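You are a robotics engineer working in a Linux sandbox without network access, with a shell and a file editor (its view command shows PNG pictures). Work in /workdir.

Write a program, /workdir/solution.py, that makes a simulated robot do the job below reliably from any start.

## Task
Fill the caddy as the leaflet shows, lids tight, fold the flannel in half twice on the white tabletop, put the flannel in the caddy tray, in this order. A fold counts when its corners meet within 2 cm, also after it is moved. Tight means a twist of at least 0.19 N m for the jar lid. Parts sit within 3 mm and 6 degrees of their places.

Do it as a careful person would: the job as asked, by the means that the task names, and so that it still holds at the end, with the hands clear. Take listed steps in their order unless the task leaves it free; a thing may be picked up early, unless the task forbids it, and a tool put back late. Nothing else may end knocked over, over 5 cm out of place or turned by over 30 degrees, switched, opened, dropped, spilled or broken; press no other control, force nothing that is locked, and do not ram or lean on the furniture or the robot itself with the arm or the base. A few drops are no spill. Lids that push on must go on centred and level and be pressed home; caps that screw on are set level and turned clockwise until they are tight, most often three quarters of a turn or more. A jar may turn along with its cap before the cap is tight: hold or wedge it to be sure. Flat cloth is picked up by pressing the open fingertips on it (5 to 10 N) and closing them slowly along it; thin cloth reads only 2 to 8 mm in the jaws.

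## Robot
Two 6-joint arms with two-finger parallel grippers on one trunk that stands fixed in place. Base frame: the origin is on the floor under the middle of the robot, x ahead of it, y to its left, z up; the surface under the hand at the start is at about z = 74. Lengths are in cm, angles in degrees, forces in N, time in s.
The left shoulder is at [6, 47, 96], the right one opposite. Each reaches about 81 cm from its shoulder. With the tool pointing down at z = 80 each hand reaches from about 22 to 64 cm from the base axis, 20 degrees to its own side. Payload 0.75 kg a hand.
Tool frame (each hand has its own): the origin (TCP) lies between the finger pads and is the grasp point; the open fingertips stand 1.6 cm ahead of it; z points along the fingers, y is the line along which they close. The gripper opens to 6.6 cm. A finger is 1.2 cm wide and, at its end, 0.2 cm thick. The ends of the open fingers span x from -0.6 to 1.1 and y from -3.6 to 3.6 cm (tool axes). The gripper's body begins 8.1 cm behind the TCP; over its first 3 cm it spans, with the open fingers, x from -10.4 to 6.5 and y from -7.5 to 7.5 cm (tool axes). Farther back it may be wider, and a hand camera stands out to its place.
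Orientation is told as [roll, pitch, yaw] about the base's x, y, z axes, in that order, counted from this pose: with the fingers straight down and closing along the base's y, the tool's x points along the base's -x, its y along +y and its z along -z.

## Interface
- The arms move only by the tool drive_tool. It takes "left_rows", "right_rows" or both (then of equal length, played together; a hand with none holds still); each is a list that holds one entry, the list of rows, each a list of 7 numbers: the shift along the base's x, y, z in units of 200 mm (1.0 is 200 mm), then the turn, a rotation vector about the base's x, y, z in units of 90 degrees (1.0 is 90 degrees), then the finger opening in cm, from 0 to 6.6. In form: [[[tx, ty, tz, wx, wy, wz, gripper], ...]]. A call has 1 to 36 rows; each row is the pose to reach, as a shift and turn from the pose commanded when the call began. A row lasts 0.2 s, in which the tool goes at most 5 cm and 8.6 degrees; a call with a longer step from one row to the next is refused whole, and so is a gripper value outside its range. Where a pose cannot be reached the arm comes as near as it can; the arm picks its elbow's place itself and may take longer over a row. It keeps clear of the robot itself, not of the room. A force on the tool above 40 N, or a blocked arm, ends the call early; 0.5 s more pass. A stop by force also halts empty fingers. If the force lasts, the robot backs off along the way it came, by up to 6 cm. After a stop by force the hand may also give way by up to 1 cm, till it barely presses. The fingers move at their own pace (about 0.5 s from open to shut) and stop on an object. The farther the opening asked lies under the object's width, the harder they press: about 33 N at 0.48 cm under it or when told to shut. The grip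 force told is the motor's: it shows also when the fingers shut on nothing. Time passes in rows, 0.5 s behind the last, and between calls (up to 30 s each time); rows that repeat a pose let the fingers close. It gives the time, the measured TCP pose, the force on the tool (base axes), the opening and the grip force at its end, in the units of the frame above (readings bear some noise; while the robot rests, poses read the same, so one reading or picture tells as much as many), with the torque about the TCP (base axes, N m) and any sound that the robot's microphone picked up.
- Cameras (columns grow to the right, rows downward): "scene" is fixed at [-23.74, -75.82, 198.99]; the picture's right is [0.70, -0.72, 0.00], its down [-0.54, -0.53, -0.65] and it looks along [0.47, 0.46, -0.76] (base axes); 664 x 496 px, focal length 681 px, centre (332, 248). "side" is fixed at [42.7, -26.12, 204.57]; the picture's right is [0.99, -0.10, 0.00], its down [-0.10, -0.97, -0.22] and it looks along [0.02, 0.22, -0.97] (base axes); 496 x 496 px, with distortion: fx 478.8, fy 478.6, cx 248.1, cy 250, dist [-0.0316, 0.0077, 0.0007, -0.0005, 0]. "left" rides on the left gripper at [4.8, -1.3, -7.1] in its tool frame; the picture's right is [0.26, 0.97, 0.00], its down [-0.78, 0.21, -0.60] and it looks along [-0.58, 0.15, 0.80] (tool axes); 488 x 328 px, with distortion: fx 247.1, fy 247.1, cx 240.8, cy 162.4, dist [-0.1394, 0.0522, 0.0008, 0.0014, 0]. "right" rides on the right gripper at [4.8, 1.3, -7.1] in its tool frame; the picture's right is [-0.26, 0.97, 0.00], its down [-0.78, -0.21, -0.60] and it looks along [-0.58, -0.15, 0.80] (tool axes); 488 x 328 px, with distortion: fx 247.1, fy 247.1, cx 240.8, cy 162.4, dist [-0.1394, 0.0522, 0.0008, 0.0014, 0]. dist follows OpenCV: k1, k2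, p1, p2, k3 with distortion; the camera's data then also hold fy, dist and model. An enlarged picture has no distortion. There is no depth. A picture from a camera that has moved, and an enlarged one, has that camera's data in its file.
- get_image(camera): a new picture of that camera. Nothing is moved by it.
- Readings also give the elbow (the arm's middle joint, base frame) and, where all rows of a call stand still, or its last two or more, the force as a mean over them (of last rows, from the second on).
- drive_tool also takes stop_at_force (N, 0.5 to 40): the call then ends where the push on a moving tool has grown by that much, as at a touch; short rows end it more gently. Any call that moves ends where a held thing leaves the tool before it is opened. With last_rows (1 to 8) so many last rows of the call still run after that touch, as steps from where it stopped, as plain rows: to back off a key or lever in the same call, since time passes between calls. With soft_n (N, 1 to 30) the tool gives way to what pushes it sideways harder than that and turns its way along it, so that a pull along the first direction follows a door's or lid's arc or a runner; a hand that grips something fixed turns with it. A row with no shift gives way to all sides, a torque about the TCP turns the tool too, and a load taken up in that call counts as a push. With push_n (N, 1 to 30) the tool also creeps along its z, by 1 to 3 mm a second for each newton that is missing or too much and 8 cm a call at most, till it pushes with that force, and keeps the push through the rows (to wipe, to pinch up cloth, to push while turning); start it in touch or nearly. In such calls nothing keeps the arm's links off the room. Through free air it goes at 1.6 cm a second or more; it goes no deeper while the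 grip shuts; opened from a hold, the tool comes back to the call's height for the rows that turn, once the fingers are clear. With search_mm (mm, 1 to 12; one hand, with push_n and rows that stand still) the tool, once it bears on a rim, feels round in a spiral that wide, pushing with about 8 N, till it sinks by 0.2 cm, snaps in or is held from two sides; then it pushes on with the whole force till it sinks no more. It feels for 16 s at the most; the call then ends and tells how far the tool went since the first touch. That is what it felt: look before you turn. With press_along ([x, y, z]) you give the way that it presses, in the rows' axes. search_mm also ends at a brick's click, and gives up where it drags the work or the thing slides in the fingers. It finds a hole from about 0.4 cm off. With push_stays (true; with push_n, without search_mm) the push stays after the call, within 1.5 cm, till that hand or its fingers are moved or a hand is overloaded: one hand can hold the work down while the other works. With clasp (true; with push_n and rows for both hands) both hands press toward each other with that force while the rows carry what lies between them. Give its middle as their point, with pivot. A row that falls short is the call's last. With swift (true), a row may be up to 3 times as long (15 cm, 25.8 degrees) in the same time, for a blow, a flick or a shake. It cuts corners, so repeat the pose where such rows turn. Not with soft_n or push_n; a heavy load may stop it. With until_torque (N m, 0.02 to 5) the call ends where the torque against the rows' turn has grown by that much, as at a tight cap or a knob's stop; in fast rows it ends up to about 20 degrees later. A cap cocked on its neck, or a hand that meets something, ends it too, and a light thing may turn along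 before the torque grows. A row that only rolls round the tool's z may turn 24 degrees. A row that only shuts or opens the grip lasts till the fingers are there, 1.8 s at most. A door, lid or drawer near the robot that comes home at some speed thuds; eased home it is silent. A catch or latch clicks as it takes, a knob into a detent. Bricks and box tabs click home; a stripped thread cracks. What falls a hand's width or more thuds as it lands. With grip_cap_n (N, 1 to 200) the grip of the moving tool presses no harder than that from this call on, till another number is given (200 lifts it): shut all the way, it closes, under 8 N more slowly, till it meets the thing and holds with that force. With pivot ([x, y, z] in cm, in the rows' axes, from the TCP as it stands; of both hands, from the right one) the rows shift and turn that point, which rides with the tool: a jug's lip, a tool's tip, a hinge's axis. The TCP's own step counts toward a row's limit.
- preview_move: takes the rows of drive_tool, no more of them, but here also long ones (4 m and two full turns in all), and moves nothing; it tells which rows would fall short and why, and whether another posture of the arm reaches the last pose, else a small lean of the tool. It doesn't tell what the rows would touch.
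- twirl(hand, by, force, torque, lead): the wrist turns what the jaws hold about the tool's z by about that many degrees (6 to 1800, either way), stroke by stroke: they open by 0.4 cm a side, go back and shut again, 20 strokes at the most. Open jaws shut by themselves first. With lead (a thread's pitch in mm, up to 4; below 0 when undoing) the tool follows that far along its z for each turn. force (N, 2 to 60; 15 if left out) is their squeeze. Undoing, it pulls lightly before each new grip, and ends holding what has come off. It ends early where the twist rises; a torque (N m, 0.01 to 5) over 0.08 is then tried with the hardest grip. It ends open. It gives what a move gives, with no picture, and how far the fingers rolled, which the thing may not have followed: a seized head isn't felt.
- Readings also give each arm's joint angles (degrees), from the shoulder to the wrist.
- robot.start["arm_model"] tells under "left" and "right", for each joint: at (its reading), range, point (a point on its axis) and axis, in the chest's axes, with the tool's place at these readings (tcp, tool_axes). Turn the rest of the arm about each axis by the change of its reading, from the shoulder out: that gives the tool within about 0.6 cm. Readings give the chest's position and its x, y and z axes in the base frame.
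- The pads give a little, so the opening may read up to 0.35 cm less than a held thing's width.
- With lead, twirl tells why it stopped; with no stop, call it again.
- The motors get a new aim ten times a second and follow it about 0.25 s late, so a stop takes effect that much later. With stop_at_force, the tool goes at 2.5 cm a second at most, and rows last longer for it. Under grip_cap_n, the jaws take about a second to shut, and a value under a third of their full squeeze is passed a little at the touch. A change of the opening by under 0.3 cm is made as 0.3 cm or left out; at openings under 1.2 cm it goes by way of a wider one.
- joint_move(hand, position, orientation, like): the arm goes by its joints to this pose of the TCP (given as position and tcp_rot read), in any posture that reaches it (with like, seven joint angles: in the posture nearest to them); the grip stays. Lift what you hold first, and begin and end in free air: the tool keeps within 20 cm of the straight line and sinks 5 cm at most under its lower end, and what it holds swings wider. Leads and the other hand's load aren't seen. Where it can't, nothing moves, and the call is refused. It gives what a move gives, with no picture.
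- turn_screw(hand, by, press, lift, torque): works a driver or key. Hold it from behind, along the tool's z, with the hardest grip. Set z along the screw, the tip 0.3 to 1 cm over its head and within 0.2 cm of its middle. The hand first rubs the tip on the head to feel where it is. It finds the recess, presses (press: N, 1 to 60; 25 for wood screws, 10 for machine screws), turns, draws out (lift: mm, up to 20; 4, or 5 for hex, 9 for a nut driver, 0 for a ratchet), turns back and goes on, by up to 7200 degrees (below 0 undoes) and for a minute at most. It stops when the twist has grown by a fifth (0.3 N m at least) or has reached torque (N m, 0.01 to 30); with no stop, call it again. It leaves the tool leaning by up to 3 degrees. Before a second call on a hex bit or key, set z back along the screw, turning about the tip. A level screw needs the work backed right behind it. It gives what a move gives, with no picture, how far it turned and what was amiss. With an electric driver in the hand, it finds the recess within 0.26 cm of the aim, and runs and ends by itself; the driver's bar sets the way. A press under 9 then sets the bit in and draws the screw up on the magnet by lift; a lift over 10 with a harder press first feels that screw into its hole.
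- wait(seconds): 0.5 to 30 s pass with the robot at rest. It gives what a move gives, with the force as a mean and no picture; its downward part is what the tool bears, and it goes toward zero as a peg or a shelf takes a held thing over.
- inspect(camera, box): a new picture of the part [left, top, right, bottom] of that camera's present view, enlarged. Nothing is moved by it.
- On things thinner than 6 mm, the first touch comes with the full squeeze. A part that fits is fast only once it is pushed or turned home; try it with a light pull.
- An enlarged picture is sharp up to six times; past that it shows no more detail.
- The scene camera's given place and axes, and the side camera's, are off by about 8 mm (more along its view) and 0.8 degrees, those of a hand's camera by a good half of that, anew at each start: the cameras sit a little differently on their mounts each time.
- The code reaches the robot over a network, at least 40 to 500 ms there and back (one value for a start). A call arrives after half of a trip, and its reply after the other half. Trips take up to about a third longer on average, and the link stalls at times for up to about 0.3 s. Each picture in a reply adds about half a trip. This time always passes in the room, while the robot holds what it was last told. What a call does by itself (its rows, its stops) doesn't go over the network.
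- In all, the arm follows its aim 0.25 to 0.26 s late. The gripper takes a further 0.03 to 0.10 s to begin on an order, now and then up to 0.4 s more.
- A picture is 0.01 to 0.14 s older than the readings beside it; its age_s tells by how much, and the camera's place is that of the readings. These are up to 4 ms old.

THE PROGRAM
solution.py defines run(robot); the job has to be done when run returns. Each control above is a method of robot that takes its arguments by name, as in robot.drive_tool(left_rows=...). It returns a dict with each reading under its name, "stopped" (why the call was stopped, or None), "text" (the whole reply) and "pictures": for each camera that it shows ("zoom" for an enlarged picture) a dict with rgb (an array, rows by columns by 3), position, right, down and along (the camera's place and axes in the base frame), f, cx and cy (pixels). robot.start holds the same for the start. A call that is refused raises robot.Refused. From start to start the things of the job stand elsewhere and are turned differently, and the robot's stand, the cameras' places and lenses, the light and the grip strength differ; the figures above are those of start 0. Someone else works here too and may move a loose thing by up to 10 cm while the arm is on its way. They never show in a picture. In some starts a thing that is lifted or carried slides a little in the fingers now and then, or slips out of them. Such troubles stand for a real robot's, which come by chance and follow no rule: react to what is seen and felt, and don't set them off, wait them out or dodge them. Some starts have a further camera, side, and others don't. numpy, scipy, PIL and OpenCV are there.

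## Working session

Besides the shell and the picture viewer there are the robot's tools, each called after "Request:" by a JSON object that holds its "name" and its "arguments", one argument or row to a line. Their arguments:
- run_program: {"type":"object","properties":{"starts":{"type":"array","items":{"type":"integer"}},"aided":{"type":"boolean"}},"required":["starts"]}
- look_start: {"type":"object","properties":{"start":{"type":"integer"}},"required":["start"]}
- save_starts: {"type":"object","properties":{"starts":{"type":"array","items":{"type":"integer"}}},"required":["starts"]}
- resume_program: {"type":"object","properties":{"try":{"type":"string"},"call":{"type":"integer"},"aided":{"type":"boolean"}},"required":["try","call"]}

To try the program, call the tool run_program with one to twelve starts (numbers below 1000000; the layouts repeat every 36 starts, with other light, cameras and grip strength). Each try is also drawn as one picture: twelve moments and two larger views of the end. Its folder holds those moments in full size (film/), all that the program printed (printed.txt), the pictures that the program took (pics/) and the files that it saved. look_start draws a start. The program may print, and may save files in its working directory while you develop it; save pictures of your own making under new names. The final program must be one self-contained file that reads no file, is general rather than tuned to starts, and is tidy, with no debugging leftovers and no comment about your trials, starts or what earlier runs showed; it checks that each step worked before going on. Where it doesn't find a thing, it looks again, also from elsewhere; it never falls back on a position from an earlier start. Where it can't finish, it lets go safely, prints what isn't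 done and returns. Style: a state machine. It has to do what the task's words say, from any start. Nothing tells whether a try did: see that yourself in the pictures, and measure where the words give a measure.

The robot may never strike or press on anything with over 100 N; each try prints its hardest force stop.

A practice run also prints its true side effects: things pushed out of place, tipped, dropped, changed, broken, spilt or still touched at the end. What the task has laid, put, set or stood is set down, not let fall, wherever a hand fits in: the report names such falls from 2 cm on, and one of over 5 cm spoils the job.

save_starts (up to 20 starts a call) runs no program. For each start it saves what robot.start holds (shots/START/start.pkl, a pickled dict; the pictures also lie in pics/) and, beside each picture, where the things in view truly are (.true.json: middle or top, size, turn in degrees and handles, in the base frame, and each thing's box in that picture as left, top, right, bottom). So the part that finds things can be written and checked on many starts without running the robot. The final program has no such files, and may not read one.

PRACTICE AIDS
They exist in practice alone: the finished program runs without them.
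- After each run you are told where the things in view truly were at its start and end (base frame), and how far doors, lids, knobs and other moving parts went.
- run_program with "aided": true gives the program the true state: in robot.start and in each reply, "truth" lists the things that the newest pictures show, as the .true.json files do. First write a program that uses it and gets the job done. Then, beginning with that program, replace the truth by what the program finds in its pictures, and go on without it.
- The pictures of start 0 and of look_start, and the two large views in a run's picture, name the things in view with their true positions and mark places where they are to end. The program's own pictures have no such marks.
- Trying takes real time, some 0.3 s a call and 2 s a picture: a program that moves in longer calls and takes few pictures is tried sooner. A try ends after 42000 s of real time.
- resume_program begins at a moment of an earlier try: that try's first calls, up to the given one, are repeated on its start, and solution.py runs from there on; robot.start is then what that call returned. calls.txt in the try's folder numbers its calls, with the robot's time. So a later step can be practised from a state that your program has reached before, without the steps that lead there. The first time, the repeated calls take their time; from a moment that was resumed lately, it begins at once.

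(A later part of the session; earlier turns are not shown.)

```bash
cd /workdir && cat src/30_view.py src/35_caddy.py src/40_eyes.py
```

```text
# ---------------------------------------------------------------- pictures

# Ranges of log(red/green), log(blue/green) and brightness, with the tabletop as white.
ANY = (-9.0, 9.0)
MATERIALS = {
    "walnut": ((0.14, 0.65), (-0.60, -0.04), (0.08, 0.58)),
    "light": ((-0.15, 0.17), (-0.35, 0.15), (0.26, 9.0)),
    "white": ((-0.12, 0.12), (-0.12, 0.14), (0.50, 9.0)),
    "grey": ((-0.14, 0.14), (-0.16, 0.16), (0.18, 0.95)),
    "black": ((-0.30, 0.25), (-0.30, 0.35), (-9.0, 0.27)),
    "teal": ((-9.0, -0.40), (-0.22, 0.30), ANY),
    "blue": ((-9.0, -0.18), (0.38, 9.0), ANY),
    "red": ((0.70, 9.0), (-0.45, 0.35), ANY),
    "yellow": ((-0.05, 0.55), (-9.0, -0.80), (0.25, 9.0)),
    "beech": ((0.10, 0.40), (-0.78, -0.24), (0.42, 9.0)),
    "purple": ((0.14, 0.80), (0.22, 1.10), ANY),
}


def given_pose(picture):
    u, _, v = np.linalg.svd(np.stack([picture["right"], picture["down"], picture["along"]], 1))
    return frame(u @ v, picture["position"])


def sample(image, uv):
    """Bilinear lookup at pixel coordinates of any shape; zero outside the picture."""
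    flat = np.asarray(uv, np.float32).reshape(-1, 2)
    grid = np.resize(flat, (len(flat) // 1024 + 1, 1024, 2)) if len(flat) else np.zeros((1, 1, 2), np.float32)
    values = cv2.remap(image, grid[..., 0], grid[..., 1], cv2.INTER_LINEAR)
    return values.reshape(-1, *image.shape[2:])[:len(flat)].reshape(uv.shape[:-1] + image.shape[2:])


def white_of(rgb):
    """The colour of the tabletop: the common colour among the bright, unclipped pixels."""
    pixels = cv2.GaussianBlur(rgb.astype(np.float32), (0, 0), 1.5)[::3, ::3].reshape(-1, 3)
    pixels = pixels[(pixels.max(1) < 245) & (pixels.min(1) > 10)]
    pixels = pixels[pixels.min(1) >= np.percentile(pixels.min(1), 88)]
    blueness = pixels[:, 2] / pixels[:, 0]
    return np.median((pixels / pixels[:, 1:2])[blueness >= np.percentile(blueness, 40)], axis=0)


class View:
    """A white-balanced picture with its camera's lens and pose."""

    def __init__(self, picture, pose, white):
        self.pose = pose
        self.focal = np.array([picture["f"], picture.get("fy", picture["f"])])
        self.centre = np.array([picture["cx"], picture["cy"]]) - 0.5
        self.dist = np.array(picture.get("dist", np.zeros(5)), float)
        image = cv2.GaussianBlur(picture["rgb"].astype(np.float32), (0, 0), 0.7) / white.astype(np.float32)
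        self.image = image / max(float(np.percentile(image[..., 1], 92)), 100.0)
        self.size = np.array(image.shape[1::-1])
        logs = np.log(cv2.GaussianBlur(self.image, (0, 0), 0.7) + 0.03)
        self.features = (logs[..., 0] - logs[..., 1], logs[..., 2] - logs[..., 1], self.image[..., 1])
        self.clear = np.ones(image.shape[:2], np.float32)
        self.maps = {}

    @property
    def eye(self):
        return self.pose[:3, 3]

    def material(self, name):
        """For each pixel, how well (0 to 1) its colour fits the material."""
        if name not in self.maps:
            fit = np.ones_like(self.clear)
            for feature, (low, high) in zip(self.features, MATERIALS[name]):
                fit *= np.clip(np.minimum(feature - low, high - feature) / 0.08 + 0.5, 0, 1)
            self.maps[name] = fit
        return self.maps[name]

    def image_of(self, local):
        """Pixel coordinates of points given in the camera's own frame."""
        flat = local[..., :2] / np.maximum(local[..., 2:], 0.3)
        if self.dist.any():
            k1, k2, p1, p2, _ = self.dist
            x, y = flat[..., 0], flat[..., 1]
            r2 = x * x + y * y
            radial = 1 + r2 * (k1 + r2 * k2)
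            flat = np.stack([x * radial + 2 * p1 * x * y + p2 * (r2 + 2 * x * x),
                             y * radial + p1 * (r2 + 2 * y * y) + 2 * p2 * x * y], -1)
        return flat * self.focal + self.centre

    def project(self, points):
        return self.image_of(carry(inverse(self.pose), points))

    def rays(self, uv):
        """Unit directions, in the base frame, through pixels."""
        flat = ((np.asarray(uv, float) - self.centre) / self.focal).reshape(-1, 1, 2)
        if self.dist.any() and len(flat):
            flat = cv2.undistortPoints(flat, np.eye(3), self.dist)
        flat = flat.reshape(*np.shape(uv)[:-1], 2)
        return unit(np.concatenate([flat, np.ones_like(flat[..., :1])], -1) @ self.pose[:3, :3].T)

    def on_level(self, uv, z):
        rays = self.rays(uv)
        return self.eye + rays * ((z - self.eye[2]) / np.minimum(rays[..., 2:], -1e-3))

    def hide(self, points, margin=2):
        """Rule out the pixels covered by the convex hull of the points."""
        local = carry(inverse(self.pose), points)
        local = local[local[:, 2] > 0.5]
        if len(local) > 2:
            pairs = local[:, None, None] + np.linspace(0, 1, 6)[:, None] * (local[None, :, None] - local[:, None, None])
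            uv = np.clip(self.image_of(pairs.reshape(-1, 3)), -3000, 3000)
            hull = cv2.convexHull(np.round(uv).astype(np.int32))
            cv2.fillConvexPoly(self.clear, hull, 0)
            cv2.polylines(self.clear, [hull], True, 0, 2 * margin)


# Points on a model's edges, the way each edge runs and faces, and the materials on its two sides.
Edges = namedtuple("Edges", "points along outward inner outer")
Matches = namedtuple("Matches", "view points targets normals expected")


def edge_pixels(view, pose, edges):
    """Where the edges lie in the picture, and their normals there."""
    uv, ahead, aside = (view.project(carry(pose, edges.points + step))
                        for step in (0, 0.02 * edges.along, 0.02 * edges.outward))
    normals = unit(ahead - uv)[:, ::-1] * [1, -1]
    return uv, normals * np.sign(((aside - uv) * normals).sum(1, keepdims=True))


def side_fit(view, names, others, uv):
    """How well the pixels fit each edge's material; for a background, how badly the other side's."""
    fit = np.ones(uv.shape[:-1], np.float32)
    for name, other in set(zip(names, others)):
        rows = (names == name) & (others == other)
        if name:
            fit[rows] = sample(view.material(name), uv[rows])
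        elif other not in ("white", "grey"):
            fit[rows] = 1 - sample(view.material(other), uv[rows])
    return fit * sample(view.clear, uv)


def match_edges(view, pose, edges, reach):
    """Search across each edge, up to reach pixels, for the change between its two materials."""
    uv, normals = edge_pixels(view, pose, edges)
    offsets = np.arange(-reach - 3, reach + 3.1, 0.5)
    line = uv[:, None] + offsets[:, None] * normals[:, None]
    colours = sample(view.image, line)
    change = length(colours[:, 8:-4] - colours[:, 4:-8])
    fit = (side_fit(view, edges.inner, edges.outer, line[:, :-12])
           * side_fit(view, edges.outer, edges.inner, line[:, 12:]))
    offsets = offsets[6:-6]
    peaks = np.zeros(change.shape, bool)
    peaks[:, 1:-1] = (change[:, 1:-1] >= change[:, :-2]) & (change[:, 1:-1] > change[:, 2:])
    strength = change * fit * peaks
    score = (np.minimum(strength, 0.15) + 0.1 * strength) * np.exp(-0.5 * (offsets / reach) ** 2)
    rows, best = np.arange(len(uv)), np.clip(score.argmax(1), 1, len(offsets) - 2)
    a, b, c = (change[rows, best + k] for k in (-1, 0, 1))
    found = offsets[best] + 0.5 * np.clip(0.5 * (a - c) / np.minimum(a - 2 * b + c, -1e-6), -1, 1)
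    visible = sample(view.clear, line[:, len(line[0]) // 2 + np.array([-6, 6])]).min(1) > 0.9
    good = (strength[rows, best] > 0.035) & visible
    return Matches(view, edges.points[good], (uv + found[:, None] * normals)[good], normals[good],
                   int(visible.sum()))


def misses(matches, pose):
    """Distances, in pixels, from the model's edges to those found."""
    return ((matches.view.project(carry(pose, matches.points)) - matches.targets) * matches.normals).sum(1)


def best_shift(view, pose, edges, reach):
    """The shift in pixels, up to reach, at which the edges fit the picture best."""
    uv, normals = edge_pixels(view, pose, edges)
    steps = np.linspace(-reach, reach, 31)
    shifts = np.stack(np.meshgrid(steps, steps), -1).reshape(-1, 2)
    gap = max(3.0, reach / 10)
    inner = side_fit(view, edges.inner, edges.outer, (uv - gap * normals)[:, None] + shifts)
    outer = side_fit(view, edges.outer, edges.inner, (uv + gap * normals)[:, None] + shifts)
    return shifts[(inner * outer).sum(0).argmax()]


Fit = namedtuple("Fit", "pose values spread information support count")


def fit_model(views, edges_of, pose_of, spread, reaches=(8, 5, 3, 2), values=None):
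    """Fit a model's edges to pictures.

    pose_of(values) is the model's pose; each value is zero give or take its
    spread. support is the share of the edges in sight that were found in place.
    """
    spread = np.asarray(spread, float)
    values = np.zeros(len(spread)) if values is None else np.array(values, float)
    for reach in reaches:
        pose = pose_of(values)
        found = [match_edges(view, pose, edges_of(view, pose), reach) for view in views]
        width = max(0.6, reach / 4)
        for _ in range(4):
            miss, *moved = (np.concatenate([misses(m, pose_of(values + step)) for m in found])
                            for step in np.vstack([0 * spread, 1e-3 * np.eye(len(spread))]))
            slopes = (np.array(moved) - miss).T / 1e-3
            weights = 1 / (1 + (miss / width) ** 2) / (1.0 + width) ** 2
            information = slopes.T @ (slopes * weights[:, None])
            total = information + np.diag(spread ** -2.0)
            values = values - np.linalg.solve(total, slopes.T @ (weights * miss) + values / spread ** 2)
    count = int((np.abs(miss) < 1.2).sum())
    return Fit(pose_of(values), values, np.sqrt(np.diag(np.linalg.inv(total))), information,
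               count / max(1, sum(m.expected for m in found)), count)
# ---------------------------------------------------------------- the caddy

# In the caddy's own frame: origin under its middle, y from the holes toward the tray.
CADDY_HALF = np.array([10.2, 14.8])
CADDY_TOP = 2.96
CADDY_FLOOR = 0.95
TRAY_MIDDLE = np.array([0.0, 4.6])
TRAY_HALF = 9.39
HOLES = {"jar": (-6.4, -10.0, 2.65), "bottle": (0.8, -12.0, 1.65),
         "loupe": (7.4, -12.0, 1.54), "brush": (4.0, -7.0, 0.84)}


def circle(count):
    angles = np.linspace(0, 2 * math.pi, count, endpoint=False)
    return np.stack([np.cos(angles), np.sin(angles)], 1)


def rectangle(half, count):
    """Points along a rectangle's sides, with their outward normals."""
    normals = np.repeat(circle(4).round(), count, axis=0)
    slide = np.tile(np.linspace(-0.93, 0.93, count), 4)[:, None]
    return (normals + slide * normals[:, ::-1]) * half, normals


def with_height(flat, z):
    return np.concatenate([flat, np.broadcast_to(np.asarray(z, float)[..., None], flat.shape[:-1] + (1,))], -1)


def caddy_edges(view, pose):
    """The edges between wood and tabletop or felt that this camera can see."""
    eye = carry(inverse(pose), view.eye)
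    rim, normals = rectangle(CADDY_HALF, 28)
    turned_away = ((eye[:2] - rim) * normals).sum(1) < 0
    pieces = [(with_height(rim, CADDY_TOP)[turned_away], normals[turned_away])]
    rim, normals = rectangle(TRAY_HALF, 28)
    hollows = [(TRAY_MIDDLE, rim, -normals, lambda d: np.abs(d).max(1) < TRAY_HALF - 0.15)]
    for x, y, radius in HOLES.values():
        ring = circle(round(18 * radius))
        hollows.append((np.array([x, y]), ring * radius, -ring, lambda d, r=radius: length(d) < r - 0.15))
    for middle, rim, normals, inside in hollows:
        for z, other in ((CADDY_TOP, CADDY_FLOOR), (CADDY_FLOOR, CADDY_TOP)):
            through = eye[:2] + (middle + rim - eye[:2]) * (other - eye[2]) / (z - eye[2])
            seen = inside(through - middle)
            pieces.append((with_height(middle + rim, z)[seen], normals[seen]))
    points, normals = (np.vstack(column) for column in zip(*pieces))
    outward = with_height(normals, 0.0)
    return Edges(points, np.cross(UP, outward), outward,
                 np.full(len(points), "walnut"), np.full(len(points), "light"))


def table_pose(x, y, yaw):
    """Pose of a thing that stands on the table; yaw in degrees."""
    return frame(rot_z(math.radians(yaw)), (x, y, TABLE_Z))


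def table_values(pose):
    return np.array([pose[0, 3], pose[1, 3], math.degrees(heading(pose[:3, 0]))])


def table_grid(step, low=(12.0, -60.0), high=(80.0, 70.0)):
    """Points on the tabletop's plane; rows go with y and columns with x."""
    xs, ys = (np.arange(a, b, step) for a, b in zip(low, high))
    return with_height(np.stack(np.meshgrid(xs, ys), -1), TABLE_Z)


def search_caddy(view):
    """The likeliest pose of the caddy in a picture of the table, and a score up to 1."""
    step = 0.6
    grid = table_grid(step)
    uv = view.project(grid + 2.5 * UP)
    wood, light = (sample(view.material(name) * view.clear, uv) for name in ("walnut", "light"))
    cells = np.arange(-35, 36) * step
    around = np.stack(np.meshgrid(cells, cells), -1)
    found = []
    for yaw in range(0, 360, 4):
        local = around @ rot_z(math.radians(yaw))[:2, :2]
        outside = (np.abs(local) - CADDY_HALF).max(-1)
        off_tray = np.abs(local - TRAY_MIDDLE).max(-1) - TRAY_HALF
        solid = (outside < 0) & (off_tray > -0.2)
        for x, y, radius in HOLES.values():
            solid &= length(local - (x, y)) > radius
        on_deck = local[..., 1] < TRAY_MIDDLE[1] - TRAY_HALF
        score = 1.0
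        for colour, zone in ((wood, solid & on_deck), (wood, solid & ~on_deck), (light, off_tray < -1.2),
                             (light, (outside > 1.0) & (outside < 3.0))):
            score = score * cv2.filter2D(colour, -1, (zone / zone.sum()).astype(np.float32),
                                         borderType=cv2.BORDER_CONSTANT).clip(0.02, 1)
        row, column = np.unravel_index(score.argmax(), score.shape)
        found.append((float(score[row, column]), table_pose(*grid[row, column, :2], yaw)))
    return max(found, key=lambda entry: entry[0])


def sight_caddy(view, pose, doubt):
    """The caddy's full pose as this picture shows it, given a guess off by up to doubt degrees."""
    reaches = (3, 2)
    if doubt > 0.5:
        shift = best_shift(view, pose, caddy_edges(view, pose), view.focal[0] * math.radians(doubt))
        aimed = np.degrees(shift / view.focal)
        pose = view.pose @ nudge([0, 0, 0, -aimed[1], aimed[0], 0]) @ inverse(view.pose) @ pose
        reaches = (14, 10, 7, 4, 3, 2, 2)
    return fit_model([view], caddy_edges, lambda v: pose @ nudge(v), [2, 2, 2, 4, 4, 6], reaches)
# ---------------------------------------------------------------- cameras and calibration

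def finger_points(width):
    """Corners of the two fingers, in the tool frame."""
    sections = ((1.6, 0.62, 0.25), (-5.0, 2.3, 2.9))
    return [np.array([(x, side * (width / 2 + y), z) for z, half, thick in sections
                      for x in (-half, half) for y in (0, thick)]) for side in (-1, 1)]


Sighting = namedtuple("Sighting", "camera q relative weight stand")


class Eyes:
    """Takes pictures, and keeps arms, cameras and caddy in one common frame."""

    ARM_SPREAD = np.array([1.2, 0.5, 0.5, 2.5, 2.5, 2.5, 0.35, 0.35, 0.4, 0.35, 0.35, 0.35])

    def __init__(self, rig):
        self.rig = rig
        pictures = rig.robot.start["pictures"]
        self.arms = {arm.side: arm for arm in rig.arms}
        self.lenses = {name: View(picture, given_pose(picture), np.ones(3)) for name, picture in pictures.items()}
        self.white = {name: white_of(picture["rgb"]) for name, picture in pictures.items()}
        self.fixed = {name: given_pose(pictures[name]) for name in pictures if name not in self.arms}
        self.errors = np.zeros(24)
        self.sightings = []
        self.stands = []

    @property
    def caddy(self):
        return table_pose(*self.stands[-1])

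    def camera_pose(self, camera):
        arm = self.arms.get(camera)
        return arm.pose @ arm.mount if arm else self.fixed[camera]

    def look(self, camera, at=None, radius=0.0):
        """A new picture; given a point and a radius, enlarged to show that ball."""
        box = None if at is None else self.box(camera, at, radius)
        if box:
            picture = self.rig.robot.inspect(camera=camera, box=box)["pictures"]["zoom"]
        else:
            picture = self.rig.robot.get_image(camera=camera)["pictures"][camera]
        arm = self.arms.get(camera)
        if arm:
            arm.q = arm.kin.backward(given_pose(picture) @ inverse(arm.given_mount))
        view = View(picture, self.camera_pose(camera), self.white[camera])
        if arm:
            for finger in finger_points(arm.width):
                view.hide(carry(arm.pose, finger))
        return view

    def box(self, camera, at, radius):
        lens = self.lenses[camera]
        local = carry(inverse(self.camera_pose(camera)), at)
        half = max(lens.focal[0] * radius / max(local[2], 1.0), lens.size[1] / 12)
        if half > 0.45 * lens.size[1]:
            return None
        middle = np.clip(lens.image_of(local), half, lens.size - half)
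        return [int(v) for v in (*(middle - half), *(middle + half))]

    def note(self, arm, view, fit):
        """Keep what a hand's picture of the caddy tells about the arm."""
        noise = np.linalg.inv(fit.information + 1e-2 * np.eye(6)) + np.diag([0.02] * 3 + [0.04] * 3) ** 2
        self.sightings.append(Sighting(arm.side, arm.q.copy(), inverse(view.pose) @ fit.pose,
                                       np.linalg.cholesky(np.linalg.inv(noise)).T, len(self.stands) - 1))

    def residuals(self, values, sightings):
        result = []
        for seen in sightings:
            arm = self.arms[seen.camera]
            errors = values[:12] if arm is self.rig.left else values[12:24]
            camera = arm.kin.forward(seen.q + np.radians(errors[:6])) @ arm.given_mount @ nudge(errors[6:])
            off = inverse(camera @ seen.relative) @ table_pose(*values[24 + 3 * seen.stand:][:3])
            result.append(seen.weight @ np.append(off[:3, 3], np.degrees(cv2.Rodrigues(off[:3, :3])[0])))
        return np.array(result)

    def adjust(self):
        """Fit joint zeros, camera mounts and the caddy's stands to all sightings."""
        first = np.concatenate([self.errors, *self.stands])
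        middle = np.where(np.arange(len(first)) < 24, 0.0, first)
        spread = np.concatenate([self.ARM_SPREAD, self.ARM_SPREAD, [3.0, 3.0, 6.0] * len(self.stands)])

        def cost(values):
            off = self.residuals(values, self.sightings)
            off = off / (1 + (length(off)[:, None] / 4) ** 2) ** 0.25
            return np.append(off, (values - middle) / spread)

        values = least_squares(cost, first, x_scale=spread, max_nfev=12).x
        self.errors, self.stands = values[:24], list(values[24:].reshape(-1, 3))
        for arm, errors in zip(self.rig.arms, self.errors.reshape(2, 12)):
            arm.zero, arm.mount = np.radians(errors[:6]), arm.given_mount @ nudge(errors[6:])
        return length(self.residuals(values, self.sightings))


def aim_camera(arm, rotation, target, distance):
    """The hand's pose at which its camera sees the target ahead of the fingertips."""
    sight = rotation @ arm.mount[:3, :3] @ unit(np.array([0.0, -0.25, 1.0]))
    return frame(rotation, target - distance * sight - rotation @ arm.mount[:3, 3])


def calibration_poses(arm, caddy, count):
    """Poses that show the caddy to the hand's camera and differ as much as can be."""
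    target, poses = carry(caddy, [0.0, -3.0, 2.0]), []
    outward = arm.bearing(target)
    near = arm.side == "right"
    for yaw in np.radians(np.arange(-100, 101, 20)) + outward:
        for lean in np.radians([0, 15, 30] if near else [0, 15, 30, 45]):
            for way in np.radians([-120, -60, 0, 60, 120] if lean else [0]) + outward:
                for distance in (22, 28, 36) if near else (30, 40, 50, 60):
                    pose = aim_camera(arm, hand_rotation(yaw, lean, way), target, distance)
                    x, y, z = pose[:3, 3] - TABLE_Z * UP
                    q = arm.joints_for(pose)
                    if (arm.reaches(pose, 40) and 15 < z < 32 and 20 < x < 44 + 0.3 * z and abs(q[3]) < 0.8
                            and abs(q[5]) < 2.2 and pose[2, 0] > -0.2):
                        poses.append((q * [0.5, 1, 1, 2, 2, 1], pose))
    joints = np.array([q for q, _ in poses])
    chosen = [int(length(joints - joints.mean(0)).argmin())]
    while len(chosen) < count:
        chosen.append(int(length(joints[:, None] - joints[chosen]).min(1).argmax()))
    return [poses[k][1] for k in chosen[:1] + sorted(chosen[1:], key=lambda k: joints[k, 5])]
```

```bash
cd /workdir && cat dev/harness.py dev/calib0.py dev/cl0.py dev/cl2.py dev/exp21.py; sed -n 1,400p dev/cl1.py | grep -n "^def "
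```

```text
# ---- development harness (never part of the final program) ----
import pickle as _pk, time as _tm, os as _os
class Logged:
    def __init__(self, robot):
        self._r = robot; self.start = robot.start; self.Refused = robot.Refused
        self.n = 0; self.truth = {}
        self._f = open('log.pkl', 'wb')
        self._put('start', {}, robot.start)
    def _put(self, name, kw, r):
        d = {k: v for k, v in r.items() if k != 'pictures'}
        d['pictures'] = {c: {k: v for k, v in p.items() if k != 'rgb'} for c, p in r.get('pictures', {}).items()}
        for t in r.get('truth') or []: self.truth[t['name']] = t
        _pk.dump((self.n, name, kw, d), self._f); self._f.flush()
    def __getattr__(self, name):
        fn = getattr(self._r, name)
        def call(**kw):
            self.n += 1
            try: r = fn(**kw)
            except self.Refused as e:
                self._put(name, kw, {'refused': str(e)}); raise
            self._put(name, kw, r)
            return r
        return call
_dbg = open('debug.txt', 'w')
def dbg(*a):
    with np.printoptions(precision=2, suppress=True, linewidth=200):
        print(*[round(float(x), 2) if isinstance(x, (float, np.floating)) else x for x in a], file=_dbg, flush=True)

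def run(robot):
    import traceback
    try: main(robot)
    except Exception: dbg('CRASH',traceback.format_exc()[-700:])
def park(rig,arm):
    p=(24,-76,102) if arm.side=='right' else (32,42,104); p=np.array(p,float)
    rig.move(arm,frame(hand_rotation(arm.bearing(p)),p),pace=4.5)
def calibrate(rig,eyes,sides=('left','right')):
    park(rig,rig.right)
    sc,pose=search_caddy(eyes.look('scene')); dbg('caddy',sc,table_values(pose)); eyes.stands.append(table_values(pose))
    for arm in rig.arms:
        if arm.side not in sides: continue
        for k,pose in enumerate(calibration_poses(arm,eyes.caddy,8)):
            rig.move(arm,pose,pace=4.5); v=eyes.look(arm.side,carry(eyes.caddy,[0,0,2]),21+(5 if k<2 else 0))
            fit=sight_caddy(v,eyes.caddy,9 if k<2 else 5)
            if fit.support>.5 and fit.count>60: eyes.note(arm,v,fit); r=eyes.adjust()
            dbg(arm.side,k,arm.place,fit.support,fit.count,r.max(),eyes.stands[-1])
        if arm is rig.left: park(rig,arm)
    dbg(r); dbg(eyes.errors.reshape(2,12))
def cached_calibration(robot,rig,eyes):
    key='/workdir/cache/'+'_'.join(str(v) for v in robot.start['left_position']+robot.start['right_position'])
    if _os.path.exists(key):
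        eyes.errors,eyes.stands,eyes.sightings=_pk.load(open(key,'rb')); eyes.sightings=[Sighting(*s) for s in eyes.sightings]
        for arm,errors in zip(rig.arms,eyes.errors.reshape(2,12)): arm.zero,arm.mount=np.radians(errors[:6]),arm.given_mount@nudge(errors[6:])
    else:
        calibrate(rig,eyes); _pk.dump((eyes.errors,eyes.stands,[tuple(s) for s in eyes.sightings]),open(key,'wb'))
def counter():
    f='/workdir/cache/count'; import fcntl
    with open(f,'a+') as h:
        fcntl.flock(h,fcntl.LOCK_EX); h.seek(0); n=len(h.read()); h.write('x')
    return n
def edge_at(view,p,inward):
    s=np.arange(-4,4,.05); P=at_height(p,74.1)+s[:,None]*inward
    m=sample(view.material('purple'),view.project(P))>.5
    return P[np.argmax(m)]
def tip_pose(R,p):
    low=max((R@np.array([x,0,1.6]))[2]*-1 for x in (-.6,.6))
    o=np.array(p,float)-R@np.array([0,0,1.6]); o[2]=p[2]+low
    return frame(R,o)
COMPL=np.radians([0.14,0.14,0.11,0.42,0.40,0.4])
def pressed(arm,q,force):
    return q+COMPL*arm.kin.torques(q,-force*UP,carry(arm.pose_at(q),[0,0,1.6]))
def save(name,view,scale=1):
    cv2.imwrite(name+'.jpg',(np.clip(view.image,0,1.1)**.8/1.08*255).astype(np.uint8)[:,:,::-1])
def corners_true(robot,eyes):
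    T=robot.truth; c=T['caddy']; M=eyes.caddy@inverse(table_pose(*c['centre'][:2],c['yaw']))
    return carry(M,T['flannel']['own_corners'])
def both(rig,goals,pace=3.5,grip=None):
    rig.follow({a:a.route(g if isinstance(g,list) else [g],pace) for a,g in goals.items()},None if grip is None else {a:grip for a in goals})
def press_on(rig,paths,F):
    cmd={a:[pressed(a,c,F) for c in a.commands(p)] for a,p in paths.items()}
    s=rig.play(cmd)
    if s: dbg('STOP',s)
def pinch(rig,spec,w,F=7):
    both(rig,{a:[tip_pose(R,g+5*UP),tip_pose(R,g+1.5*UP)] for a,(R,g) in spec.items()},grip=w)
    both(rig,{a:tip_pose(R,g+.3*UP) for a,(R,g) in spec.items()},pace=1)
    press_on(rig,{a:a.line(tip_pose(R,g),1.0) for a,(R,g) in spec.items()},F)
    dbg('pressed',*[a.place-tip_pose(*spec[a])[:3,3] for a in spec],*[a.force for a in spec])
    s=rig.play({a:[a.q+a.lag]*9 for a in spec},{a:np.linspace(w,0,7)[1:] for a in spec}); dbg('width',s,*[a.width for a in spec])
def arc(a,b,h,n):
    t=np.linspace(0,1,n+1)[1:]; s=(1-np.cos(np.pi*t))/2
    return a+(b-a)*s[:,None]+h*(1-np.abs(2*s-1)**1.5)[:,None]*UP
def shot(robot,eyes,name,at,r=22):
    save(name+'_a',eyes.look('scene',at,r)); C=corners_true(robot,eyes); dbg(name,C.ravel(),robot.truth['flannel'].get('lies_open')); return C
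def away(rig):
    both(rig,{a:[shifted(a.pose,8*UP),frame(hand_rotation(a.bearing(p)),p)] for a,p in ((rig.left,np.array([32,38,100.])),(rig.right,np.array([24,-76,102.])))})
def drag(robot,rig,eyes,x=23.9,y=1.0):
    L,Rr=rig.left,rig.right; eyes.look('scene'); C=corners_true(robot,eyes)
    lean=math.radians(10); RS={L:hand_rotation(-math.pi/2,lean),Rr:hand_rotation(math.pi/2,lean)}
    along=unit(at_height(C[0]-C[1],0)); inward=np.cross(along,UP); W=28.8
    a={L:at_height(C[0]+3*inward-2.5*along,74.2),Rr:at_height(C[1]+3*inward+2.5*along,74.2)}
    b={L:np.array([x+3,y+W/2-2.5,74.2]),Rr:np.array([x+3,y+2.5-W/2,74.2])}
    both(rig,{k:[tip_pose(RS[k],a[k]+12*UP),tip_pose(RS[k],a[k]+1*UP)] for k in a},grip=2.0)
    press_on(rig,{k:k.line(tip_pose(RS[k],a[k]),1.0) for k in a},5)
    press_on(rig,{k:[k.joints_for(tip_pose(RS[k],p)) for p in np.linspace(a[k],b[k],14)] for k in a},5)
    both(rig,{k:tip_pose(RS[k],b[k]+3*UP) for k in a},1.5)
    eyes.look('scene'); return corners_true(robot,eyes)
def pinch2(rig,spec,w,F=7,out=.7,still=1.0):
    """spec: arm -> (R, edge point, outward)"""
    g={a:at_height(e+(out-w/2)*o,74.15) for a,(R,e,o) in spec.items()}; RS={a:spec[a][0] for a in spec}
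    both(rig,{a:[tip_pose(RS[a],g[a]+6*UP),tip_pose(RS[a],g[a]+1.8*UP)] for a in spec},grip=w)
    both(rig,{a:tip_pose(RS[a],g[a]+.5*UP) for a in spec},pace=1)
    press_on(rig,{a:a.line(tip_pose(RS[a],g[a]),1.0) for a in spec},F)
    n=8; end={a:g[a]-still*w/2*spec[a][2] for a in spec}
    cmd={a:[pressed(a,c,F) for c in a.commands([a.joints_for(tip_pose(RS[a],p)) for p in np.linspace(g[a],end[a],n+1)[1:]])] for a in spec}
    s=rig.play({a:c+c[-1:]*2 for a,c in cmd.items()},{a:np.linspace(w,0,n+1)[1:] for a in spec})
    if s: press_on(rig,{a:a.line(tip_pose(RS[a],end[a]),1.0,least=4) for a in spec},F)
    dbg('width',(s or '')[:40],*[a.width for a in spec],*[carry(a.pose,[0,0,1.6])-end[a] for a in spec])
    return end
def peek(robot,eyes,name,at,r=15):
    save(name,eyes.look('side' if 'side' in eyes.fixed else 'scene',at,r)); eyes.look('scene'); C=corners_true(robot,eyes); dbg(name,C.ravel(),robot.truth['flannel'].get('lies_open')); return C
def spread(C): return max(length(a-b) for a in C for b in C)
def pinch3(rig,spec,w,F=7,z=74.15,n=8):
    """spec: arm -> (R, centre point)"""
    g={a:at_height(spec[a][1],z) for a in spec}; RS={a:spec[a][0] for a in spec}
    both(rig,{a:[tip_pose(RS[a],g[a]+6*UP),tip_pose(RS[a],g[a]+2.2*UP)] for a in spec},grip=w)
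    both(rig,{a:tip_pose(RS[a],g[a]+.7*UP) for a in spec},pace=1)
    press_on(rig,{a:a.line(tip_pose(RS[a],g[a]),1.0) for a in spec},F); z0=[a.place-tip_pose(RS[a],g[a])[:3,3] for a in spec]
    s=rig.play({a:[a.q+a.lag]*(n+3) for a in spec},{a:np.linspace(w,0,n+1)[1:] for a in spec})
    if s: press_on(rig,{a:a.line(tip_pose(RS[a],g[a]),1.0,least=4) for a in spec},F)
    dbg('width',(s or '')[:40],*[a.width for a in spec],*z0,*[a.place-tip_pose(RS[a],g[a])[:3,3] for a in spec])
    return g
def lay_path(end,d,hang,run,h,n=22):
    """tips' path that ends at end (+h) after running along d"""
    u=np.linspace(0,1,n)[:,None]
    return end-run*d*(1-u)+UP*(h+(hang-h)*np.sqrt(np.clip(1-u**2,0,1))*.5+(hang-h)*(1-u)*.5)
def tips(rig,RS,P): rig.follow({k:[k.joints_for(tip_pose(RS[k],p)) for p in P[k]] for k in P})
def rotate_strip(rig,m0,h0,m1,h1,half=9):
    L,Rr=rig.left,rig.right
    def poses(u,up=0):
        m=at_height(m0+(m1-m0)*u,74.1+up); h=h0+(h1-h0)*u; ax=toward(h); r={}
        for k,s in ((L,1),(Rr,-1)):
            p=m+s*(half+.35*u)*ax
            r[k]=tip_pose(hand_rotation(h-(math.pi/2 if s>0 else 0),math.radians(18)),p)
        return r
    both(rig,{k:[poses(0,10)[k],poses(0,1.5)[k]] for k in rig.arms},grip=1.5)
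    press_on(rig,{k:k.line(poses(0)[k],.8) for k in rig.arms},4)
    press_on(rig,{k:[k.joints_for(poses(u)[k]) for u in np.linspace(0,1,20)] for k in rig.arms},4)
    both(rig,{k:[poses(1,3)[k],poses(1,10)[k]] for k in rig.arms},2)
def two_folds(robot,rig,eyes,sr=2.0,w=4.2,F=7,off1=0,off2=0,pics=False):
    L,Rr=rig.left,rig.right
    C=drag(robot,rig,eyes,27); lean=math.radians(14); along=unit(at_height(C[3]+C[0]-C[2]-C[1],0))
    both(rig,{k:shifted(k.pose,6*UP) for k in rig.arms})
    hang_fold(rig,{L:(C[3]+C[0])/2-3.3*along+off1*X,Rr:(C[2]+C[1])/2+3.3*along+off1*X},{L:hand_rotation(heading(-along),lean),Rr:hand_rotation(heading(along),lean)},4.2,7,np.array([32,3,0]),-X,RS2={L:hand_rotation(-math.pi/2,lean),Rr:hand_rotation(math.pi/2,lean)})
    both(rig,{k:shifted(k.pose,6*UP) for k in rig.arms})
    C=truec(robot,eyes); dbg('GAP1',(C[3]-C[0])[:2],(C[2]-C[1])[:2]); along=unit(at_height(C[3]+C[0]-C[2]-C[1],0))
    rotate_strip(rig,C.mean(0)-7*np.cross(along,UP),heading(along),np.array([40,5,74]),0); away(rig)
    C=truec(robot,eyes); dbg('GAP1r',(C[3]-C[0])[:2],(C[2]-C[1])[:2]); save('s0',eyes.look('scene',np.array([40,3,74]),18))
    fw=unit(at_height(C[3]+C[0]-C[2]-C[1],0)); lf=np.cross(UP,fw); lean=math.radians(22)
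    def look(t):
        D=truec(robot,eyes); dbg('MID',t,(D-C)@fw if t=='a' else D[:,2]-74)
        if pics: save('s'+t,eyes.look('scene',np.array([40,3,80]),16))
    m=C.mean(0)+off2*fw
    hang_fold(rig,{L:m+11.5*lf,Rr:m+sr*lf},{L:hand_rotation(heading(lf),lean,heading(-lf)),Rr:hand_rotation(heading(-lf),lean,heading(lf))},w,F,np.array([43,3,0]),X,74.25,.9,look=look)
    away(rig); C=truec(robot,eyes); save('s1',eyes.look('scene',np.array([37,4,74]),12)); dbg('FOLD2',report(C,Y,X),'SPREAD',spread(C))
def carry3(robot,rig,eyes,kind,pos=0,w=4.4,tilt=6,F=7,gap=.7):
    A=rig.right; C=truec(robot,eyes); O=carry(eyes.M,robot.truth['flannel']['corners']); m=at_height(O.mean(0),74); u=unit(at_height(O[length(O-C.mean(0)).argmin()]-m,0))
    o1,o2=rot_z(math.pi/4)@u,rot_z(-math.pi/4)@u
    d,s={'spine':(-o2,o1),'o1':(o1,o2),'o2':(o2,o1),'s1':(-o1,o2)}[kind]
    e=m+pos*s; e=e+d*(max(O@d)-e@d)
    log=edge_grab(rig,eyes,A,e,d,w,w-gap,F,tilt,name='c'); a=tip(A); p0=A.pose; R=p0[:3,:3]; off=at_height(a-m,0); v=unit(off); H=length(off)+10
    P=lay_path(a,v,length(off),H,0)[::-1]; P[:,2]=np.maximum(P[:,2],a[2]); rig.follow({A:[A.joints_for(tip_at(R,p)) for p in P]})
    D=truec(robot,eyes); hang=D-tip(A); save('c2',eyes.look('scene',tip(A)-7*UP,13))
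    T=robot.truth['caddy']; cad=eyes.M@table_pose(*T['centre'][:2],T['yaw']); tray=carry(cad,[0,4.6,.95])
    rot=rot_z(min((wrap(heading(t)-heading(d)) for t in (cad[:3,0],-cad[:3,0],cad[:3,1])),key=abs)); off=rot@off; end=tray+off+1.0*UP; v=unit(off)
    R=rot@R; P=lay_path(end,v,length(off)+7.5,H-1,0)
    rig.move(A,shifted(A.pose,3*UP),frame(R,at_height(P[0],A.place[2]+3)),pace=2.5); rig.move(A,tip_at(R,P[0]),pace=1.5); rig.follow({A:[A.joints_for(tip_at(R,p)) for p in P]}); save('c3',eyes.look('scene',tray,14))
    rig.set_grip(A,3.5,4); rig.move(A,shifted(A.pose,5*UP+v),pace=1.5); rig.move(A,shifted(A.pose,10*UP),frame(hand_rotation(1.2),(30,10,100)))
    G=truec(robot,eyes); save('c4',eyes.look('scene',tray,14)); T=robot.truth['caddy']; cad=eyes.M@table_pose(*T['centre'][:2],T['yaw'])
    dbg('CARRY',kind,pos,*log,'hangspread',spread(D),'corners',(carry(inverse(cad),G)-[0,4.6,.95]).round(1).tolist(),'SPREAD',spread(G))
def fold_a(robot,rig,eyes,xend=42,yend=6.5,off=-.15):
    L,Rr=rig.left,rig.right
    C=drag(robot,rig,eyes,27); lean=math.radians(14); along=unit(at_height(C[3]+C[0]-C[2]-C[1],0))
    both(rig,{k:shifted(k.pose,6*UP) for k in rig.arms})
    hang_fold(rig,{L:(C[3]+C[0])/2-3.3*along+off*X,Rr:(C[2]+C[1])/2+3.3*along+off*X},{L:hand_rotation(heading(-along),lean),Rr:hand_rotation(heading(along),lean)},4.2,7,np.array([xend,yend,0]),X,RS2={L:hand_rotation(-math.pi/2,lean),Rr:hand_rotation(math.pi/2,lean)})
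    away(rig); C=truec(robot,eyes); dbg('GAP1',(C[3]-C[0])[:2],(C[2]-C[1])[:2]); return C
def page(robot,rig,eyes,C,side=7.4,w=4.8,tilt=4,rel='air',k=0.0,h=2.2,F=7,fwd=20):
    L=rig.left; out=unit(at_height(C[0]+C[3]-C[1]-C[2],0)); fw=np.cross(out,UP)
    c=C[[0,3]]; e=c.mean(0)+side*fw; e=e+out*(max(c@out)-e@out)
    log=edge_grab(rig,eyes,L,e,out,w,w-.7,F,tilt); a=tip(L); hem=w-.7
    def target(D): return at_height(D[[1,2]].mean(0)+side*fw+(hem+k)*out,74+h)
    b=target(C); span=length((b-a)[:2]); P=arc(a,b+2.0*UP+1.5*out,.42*span,20)
    R=hand_rotation(heading(fw),math.radians(fwd),heading(-out))
    tips(rig,{L:R},{L:P[:10]}); E=truec(robot,eyes); top=E[[0,3]]-tip(L); save('p0',eyes.look('scene',tip(L)-5*UP,13))
    tips(rig,{L:R},{L:P[10:]}); E=truec(robot,eyes); b=target(E)
    rig.move(L,tip_pose(R,b),pace=1.2); E=truec(robot,eyes); save('p1',eyes.look('scene',b+2*out,12))
    rig.set_grip(L,4.0 if rel=='wipe' else 5.5,4)
    if rel=='wipe': rig.move(L,tip_pose(R,b-(hem+3)*out+.1*UP),pace=1.2)
    rig.move(L,shifted(L.pose,5*UP-1*out),pace=1.5); away(rig)
    G=truec(robot,eyes); save('s1',eyes.look('scene',b+3*out,12))
    dbg('FOLD2',*log,'top',top.round(1).tolist(),'held',report(E,out,fw),'end',report(G,out,fw),'SPREAD',spread(G))
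    return G
def study(robot,rig,eyes,arm,idx,kind,w,tilt,F,name,s=2.0,gap=.7):
    C=truec(robot,eyes); oth=[k for k in range(4) if k not in idx]; ax=unit(at_height(C[idx].mean(0)-C[oth].mean(0),0)); fw=np.cross(ax,UP); fw=fw*np.sign(fw[0])
    out={'short':ax,'diag':unit(ax-fw),'long':-fw}[kind]; e=C[idx].mean(0)+{'short':s*fw,'diag':0*fw,'long':-s*ax}[kind]; e=at_height(e+out*(max(C[idx]@out)-e@out),74.05)
    yaw=wrap(heading(out)-math.pi/2); yaw=yaw if abs(wrap(yaw-arm.bearing(e)))<math.pi/2 else wrap(yaw+math.pi)
    R=hand_rotation(yaw,math.radians(tilt),heading(-out)); d=w-gap
    def P(x,h=0): return finger_pose(R,e+(x-d)*out+h*UP,out,x)
    rig.move(arm,P(w,7),P(w,2.4),grip=w); rig.move(arm,P(w,1),pace=1); press_on(rig,{arm:arm.line(P(w),1.0)},F); log=[]
    def note(k):
        if arm.side=='left' and k: save(name+str(k),eyes.look('scene',e-2*out+UP,5))
        D=truec(robot,eyes)[idx]-e; log.append('%.1f:'%arm.width+'/'.join('%.1f,%.1f'%(p@out+d,p[2]) for p in D))
    st=np.array([1,.7,.45,.2,0])*w
    for k,(a,b) in enumerate(zip(st,st[1:])):
        ws=np.linspace(a,b,4)[1:]; cs=[pressed(arm,c,F) for c in arm.commands([arm.joints_for(P(x)) for x in ws])]
        if rig.play({arm:cs},{arm:ws}): log.append('stop'); rig.play({arm:cs[-1:]*3},{arm:b})
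        note(k+1)
    rig.move(arm,P(0,4),pace=1.5); note(5); rig.move(arm,shifted(P(0,.6),.3*out),pace=1.5); rig.set_grip(arm,6.0,4); rig.move(arm,shifted(arm.pose,8*UP),pace=1.5); note(6)
    dbg('STUDY',kind,w,tilt,F,*log)
def taut(end,d,run,top,h,n=20,flat=1.5):
    u=np.linspace(0,1,n)[:,None]; P=end-(flat+(run-flat)*(1-u))*d+UP*(h+(top-h)*(1-u))
    return np.vstack([P,end+h*UP-flat*d/2,end+h*UP])
def hang2(rig,e,RS,w,F,end,d,z=74.15,h=.7,RS2=None,look=None,run=22,seq=None):
    L,Rr=rig.left,rig.right; half=length(e[L]-e[Rr])/2
    both(rig,{k:[tip_pose(RS[k],e[k]+10*UP)] for k in e})
    if seq is None: a=pinch3(rig,{k:(RS[k],e[k]) for k in e},w,F,z)
    else:
        a=pinch3(rig,{L:(RS[L],e[L])},w,F,z); rig.move(L,tip_pose(RS[L],a[L]+seq*UP),pace=1)
        if look: look('l')
        a.update(pinch3(rig,{Rr:(RS[Rr],e[Rr])},w,F,z))
    if look: look('a')
    both(rig,{k:tip_pose(RS[k],a[k]+16*UP) for k in e},1.5); RS=RS2 or RS
    if look: look('b')
    P={k:taut(at_height(end+s*half*Y,z),d,run,14,h) for k,s in ((L,1),(Rr,-1))}
    both(rig,{k:tip_pose(RS[k],P[k][0]+2*UP) for k in e},1.5); tips(rig,RS,P)
    rig.play({k:[k.q+k.lag]*4 for k in a},{k:[1,2,3,4] for k in a})
    both(rig,{k:shifted(k.pose,4*UP+d) for k in a},1.5)
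def precurl(robot,rig,eyes,arm,c,out,w=4.2,inset=.9):
    lean=math.radians(22); g=c-(inset+w/2)*out; yaw=wrap(heading(out)-math.pi/2); yaw=yaw if abs(wrap(yaw-arm.bearing(g)))<math.pi/2 else wrap(yaw+math.pi)
    R=hand_rotation(yaw,lean); rig.move(arm,tip_pose(R,g+9*UP)); pinch3(rig,{arm:(R,g)},w,6,74.25)
    rig.move(arm,shifted(arm.pose,.8*UP),pace=1); rig.set_grip(arm,4,4); rig.move(arm,shifted(arm.pose,8*UP))
def folds2(robot,rig,eyes,sl=13.4,sr=2.5,w=4.2,F=7,seq=.5,curl=True):
    L,Rr=rig.left,rig.right
    C=drag(robot,rig,eyes,27); lean=math.radians(14); along=unit(at_height(C[3]+C[0]-C[2]-C[1],0))
    both(rig,{k:shifted(k.pose,6*UP) for k in rig.arms})
    hang2(rig,{L:(C[3]+C[0])/2-3.3*along,Rr:(C[2]+C[1])/2+3.3*along},{L:hand_rotation(heading(-along),lean),Rr:hand_rotation(heading(along),lean)},4.2,7,np.array([31,1,0]),-X,RS2={L:hand_rotation(-math.pi/2,lean),Rr:hand_rotation(math.pi/2,lean)},run=20)
    both(rig,{k:shifted(k.pose,6*UP) for k in rig.arms})
    C=truec(robot,eyes); dbg('GAP1',(C[3]-C[0])[:2],(C[2]-C[1])[:2]); along=unit(at_height(C[3]+C[0]-C[2]-C[1],0))
    rotate_strip(rig,C.mean(0)-7*np.cross(along,UP),heading(along),np.array([39,2.5,74]),0); away(rig)
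    C=truec(robot,eyes); fw=unit(at_height(C[3]+C[0]-C[2]-C[1],0)); lf=np.cross(UP,fw); lean=math.radians(17); m=C.mean(0)
    if curl:
        precurl(robot,rig,eyes,Rr,C[3],unit(fw-lf)); D=truec(robot,eyes); dbg('CURL',(D-C)[[0,3]].round(1).tolist()); away(rig)
    save('s0',eyes.look('scene',np.array([40,3,74]),18))
    def look(t):
        D=truec(robot,eyes); dbg('MID',t,((D-C)@fw if t!='b' else D[:,2]-74).round(1))
    hang2(rig,{L:m+sl*lf,Rr:m+sr*lf},{L:hand_rotation(heading(lf),lean,heading(-lf)),Rr:hand_rotation(heading(-lf),lean,heading(lf))},w,F,np.array([45,3,0]),X,74.25,.9,look=look,run=21,seq=seq)
    away(rig); C=truec(robot,eyes); save('s1',eyes.look('scene',np.array([38,3,74]),12)); dbg('FOLD2',report(C,Y,X),'SPREAD',spread(C))
def carry4(robot,rig,eyes,tilt=15,deep=3.0,w=5.0,back=10):
    A=rig.right; C=truec(robot,eyes); O=carry(eyes.M,robot.truth['flannel']['corners']); m=at_height(O.mean(0),74); u=unit(at_height(O[length(O-C.mean(0)).argmin()]-m,0))
    e=C.mean(0); e=at_height(e+u*(max(C@u)-e@u),74.0); yaw=wrap(heading(u)-math.pi/2); yaw=yaw if abs(wrap(yaw-A.bearing(e)+.3))<math.pi/2 else wrap(yaw+math.pi)
    R=hand_rotation(yaw,math.radians(tilt),heading(-u)); s0=w-deep
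    def P(x,h=0): return finger_pose(R,e+(x-deep)*u+(h+.06)*UP,u,x)
    rig.move(A,P(w,7),P(w,2),grip=w); rig.move(A,P(w,.5),pace=1); rig.settle(A,P(w),1.6)
    ws=np.linspace(w,0,13)[1:]; cs=A.commands([A.joints_for(P(x)) for x in ws])
    if rig.play({A:cs+cs[-1:]*2},{A:ws}): dbg('STOP'); rig.play({A:cs[-1:]*4},{A:0})
    a=tip(A); D=truec(robot,eyes); held=[(round(float((p-a)@u),1),round(float(p[2]-a[2]),1)) for p in D]; wd=A.width; save('c1',eyes.look('right',carry(A.pose,[0,0,1]),5))
    off=at_height(a-m,0); Rv=hand_rotation(yaw,.2,heading(-u)); rig.move(A,tip_at(Rv,a+9*UP-5*u),tip_at(Rv,a+21*UP-7*u),pace=1.5); D=truec(robot,eyes); save('c2',eyes.look('scene',tip(A)-7*UP,13))
    T=robot.truth['caddy']; cad=eyes.M@table_pose(*T['centre'][:2],T['yaw']); tray=carry(cad,[0,4.6,.95])
    rot=rot_z(min((wrap(heading(t)-heading(u)) for t in (cad[:3,1]+cad[:3,0],cad[:3,1]-cad[:3,0])),key=abs)); off=rot@off; v=unit(off); end=tray+off
    R2=hand_rotation(yaw+heading(rot[:,0]),math.radians(back),heading(-v)); P=taut(end,v,19,19,1.2)
    rig.move(A,shifted(A.pose,3*UP),tip_at(rot@Rv,at_height(P[0],tip(A)[2]+3)),pace=2.5); rig.move(A,tip_at(R2,P[0]),pace=1.5); rig.follow({A:[A.joints_for(tip_at(R2,p)) for p in P]}); save('c3',eyes.look('scene',tray,14))
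    rig.set_grip(A,2.5,4); rig.move(A,shifted(A.pose,-6*R2[:,2]),pace=1.5); rig.move(A,shifted(A.pose,10*UP),frame(hand_rotation(1.2),(30,5,100)))
    G=truec(robot,eyes); save('c4',eyes.look('scene',tray,14)); T=robot.truth['caddy']; cad=eyes.M@table_pose(*T['centre'][:2],T['yaw'])
    dbg('CARRY',wd,held,'hangspread',spread(D),'corners',(carry(inverse(cad),G)-[0,4.6,.95]).round(1).tolist(),'SPREAD',spread(G))
FV=[dict(sl=13.4,sr=2.5,seq=.5),dict(sl=13.4,sr=2.5,seq=2),dict(sl=13.9,sr=3,seq=1.2,w=4.8)]
def main(robot):
    robot=Logged(robot); n=counter(); rig=Rig(robot); eyes=Eyes(rig); cached_calibration(robot,rig,eyes); dbg('VAR',n,*FV[n%3].values())
    folds2(robot,rig,eyes,**FV[n%3]); carry4(robot,rig,eyes,tilt=(12,25)[n%2])
2:def truec(robot,eyes):
7:def fold1(robot,rig,eyes,xend=29,yend=2):
22:def pinch4(rig,eyes,arm,R,g,w,F,fade=None,step=.6,name=None,z=74.3):
37:def fold1b(robot,rig,eyes,xend=43,yend=2):
52:def finger_pose(R,p,out,w):
55:def edge_grab(rig,eyes,arm,e,out,w,d,F,tilt=0,shut=0,name=None):
69:def scoop(rig,eyes,arm,e,out,lean=42,deep=2.5,F=4,name=None):
84:def tip(arm): return carry(arm.pose,[0,0,1.6])
85:def fold2(robot,rig,eyes,C,side=4.5,w=4.8,tilt=4,rel='a',k=0.0,h=1.1):
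103:def carry_in(robot,rig,eyes,C,out,fw,side=4,w=5.6,tilt=8,F=9):
115:def square(robot,eyes):
119:def report(C,out,fw): return np.round(np.stack([(C-C[1])@fw,(C-C[1])@out,C[:,2]-74])[:,[2,0,3]],1).tolist()
120:def carry_test(robot,rig,eyes,kind,name,w=5.2,tilt=8):
132:def sweep(rig,fn,n):
135:def tip_at(R,p): return frame(R,p-R@np.array([0,0,1.6]))
136:def fold1c(robot,rig,eyes,xm=39.5,yend=10.5):
154:def scoop2(rig,eyes,arm,e,out,lean=35,deep=2.5,F=6,hold=7.5,pace=.5,name=None,push=False):
171:def hang_fold(rig,e,RS,w,F,end,d,z=74.15,h=.7,RS2=None,look=None):
182:def rotate_strip(rig,m0,h0,m1,h1,half=9):
194:def carry2(robot,rig,eyes,kind,w=5.2,tilt=8,back=0,F=7):
```

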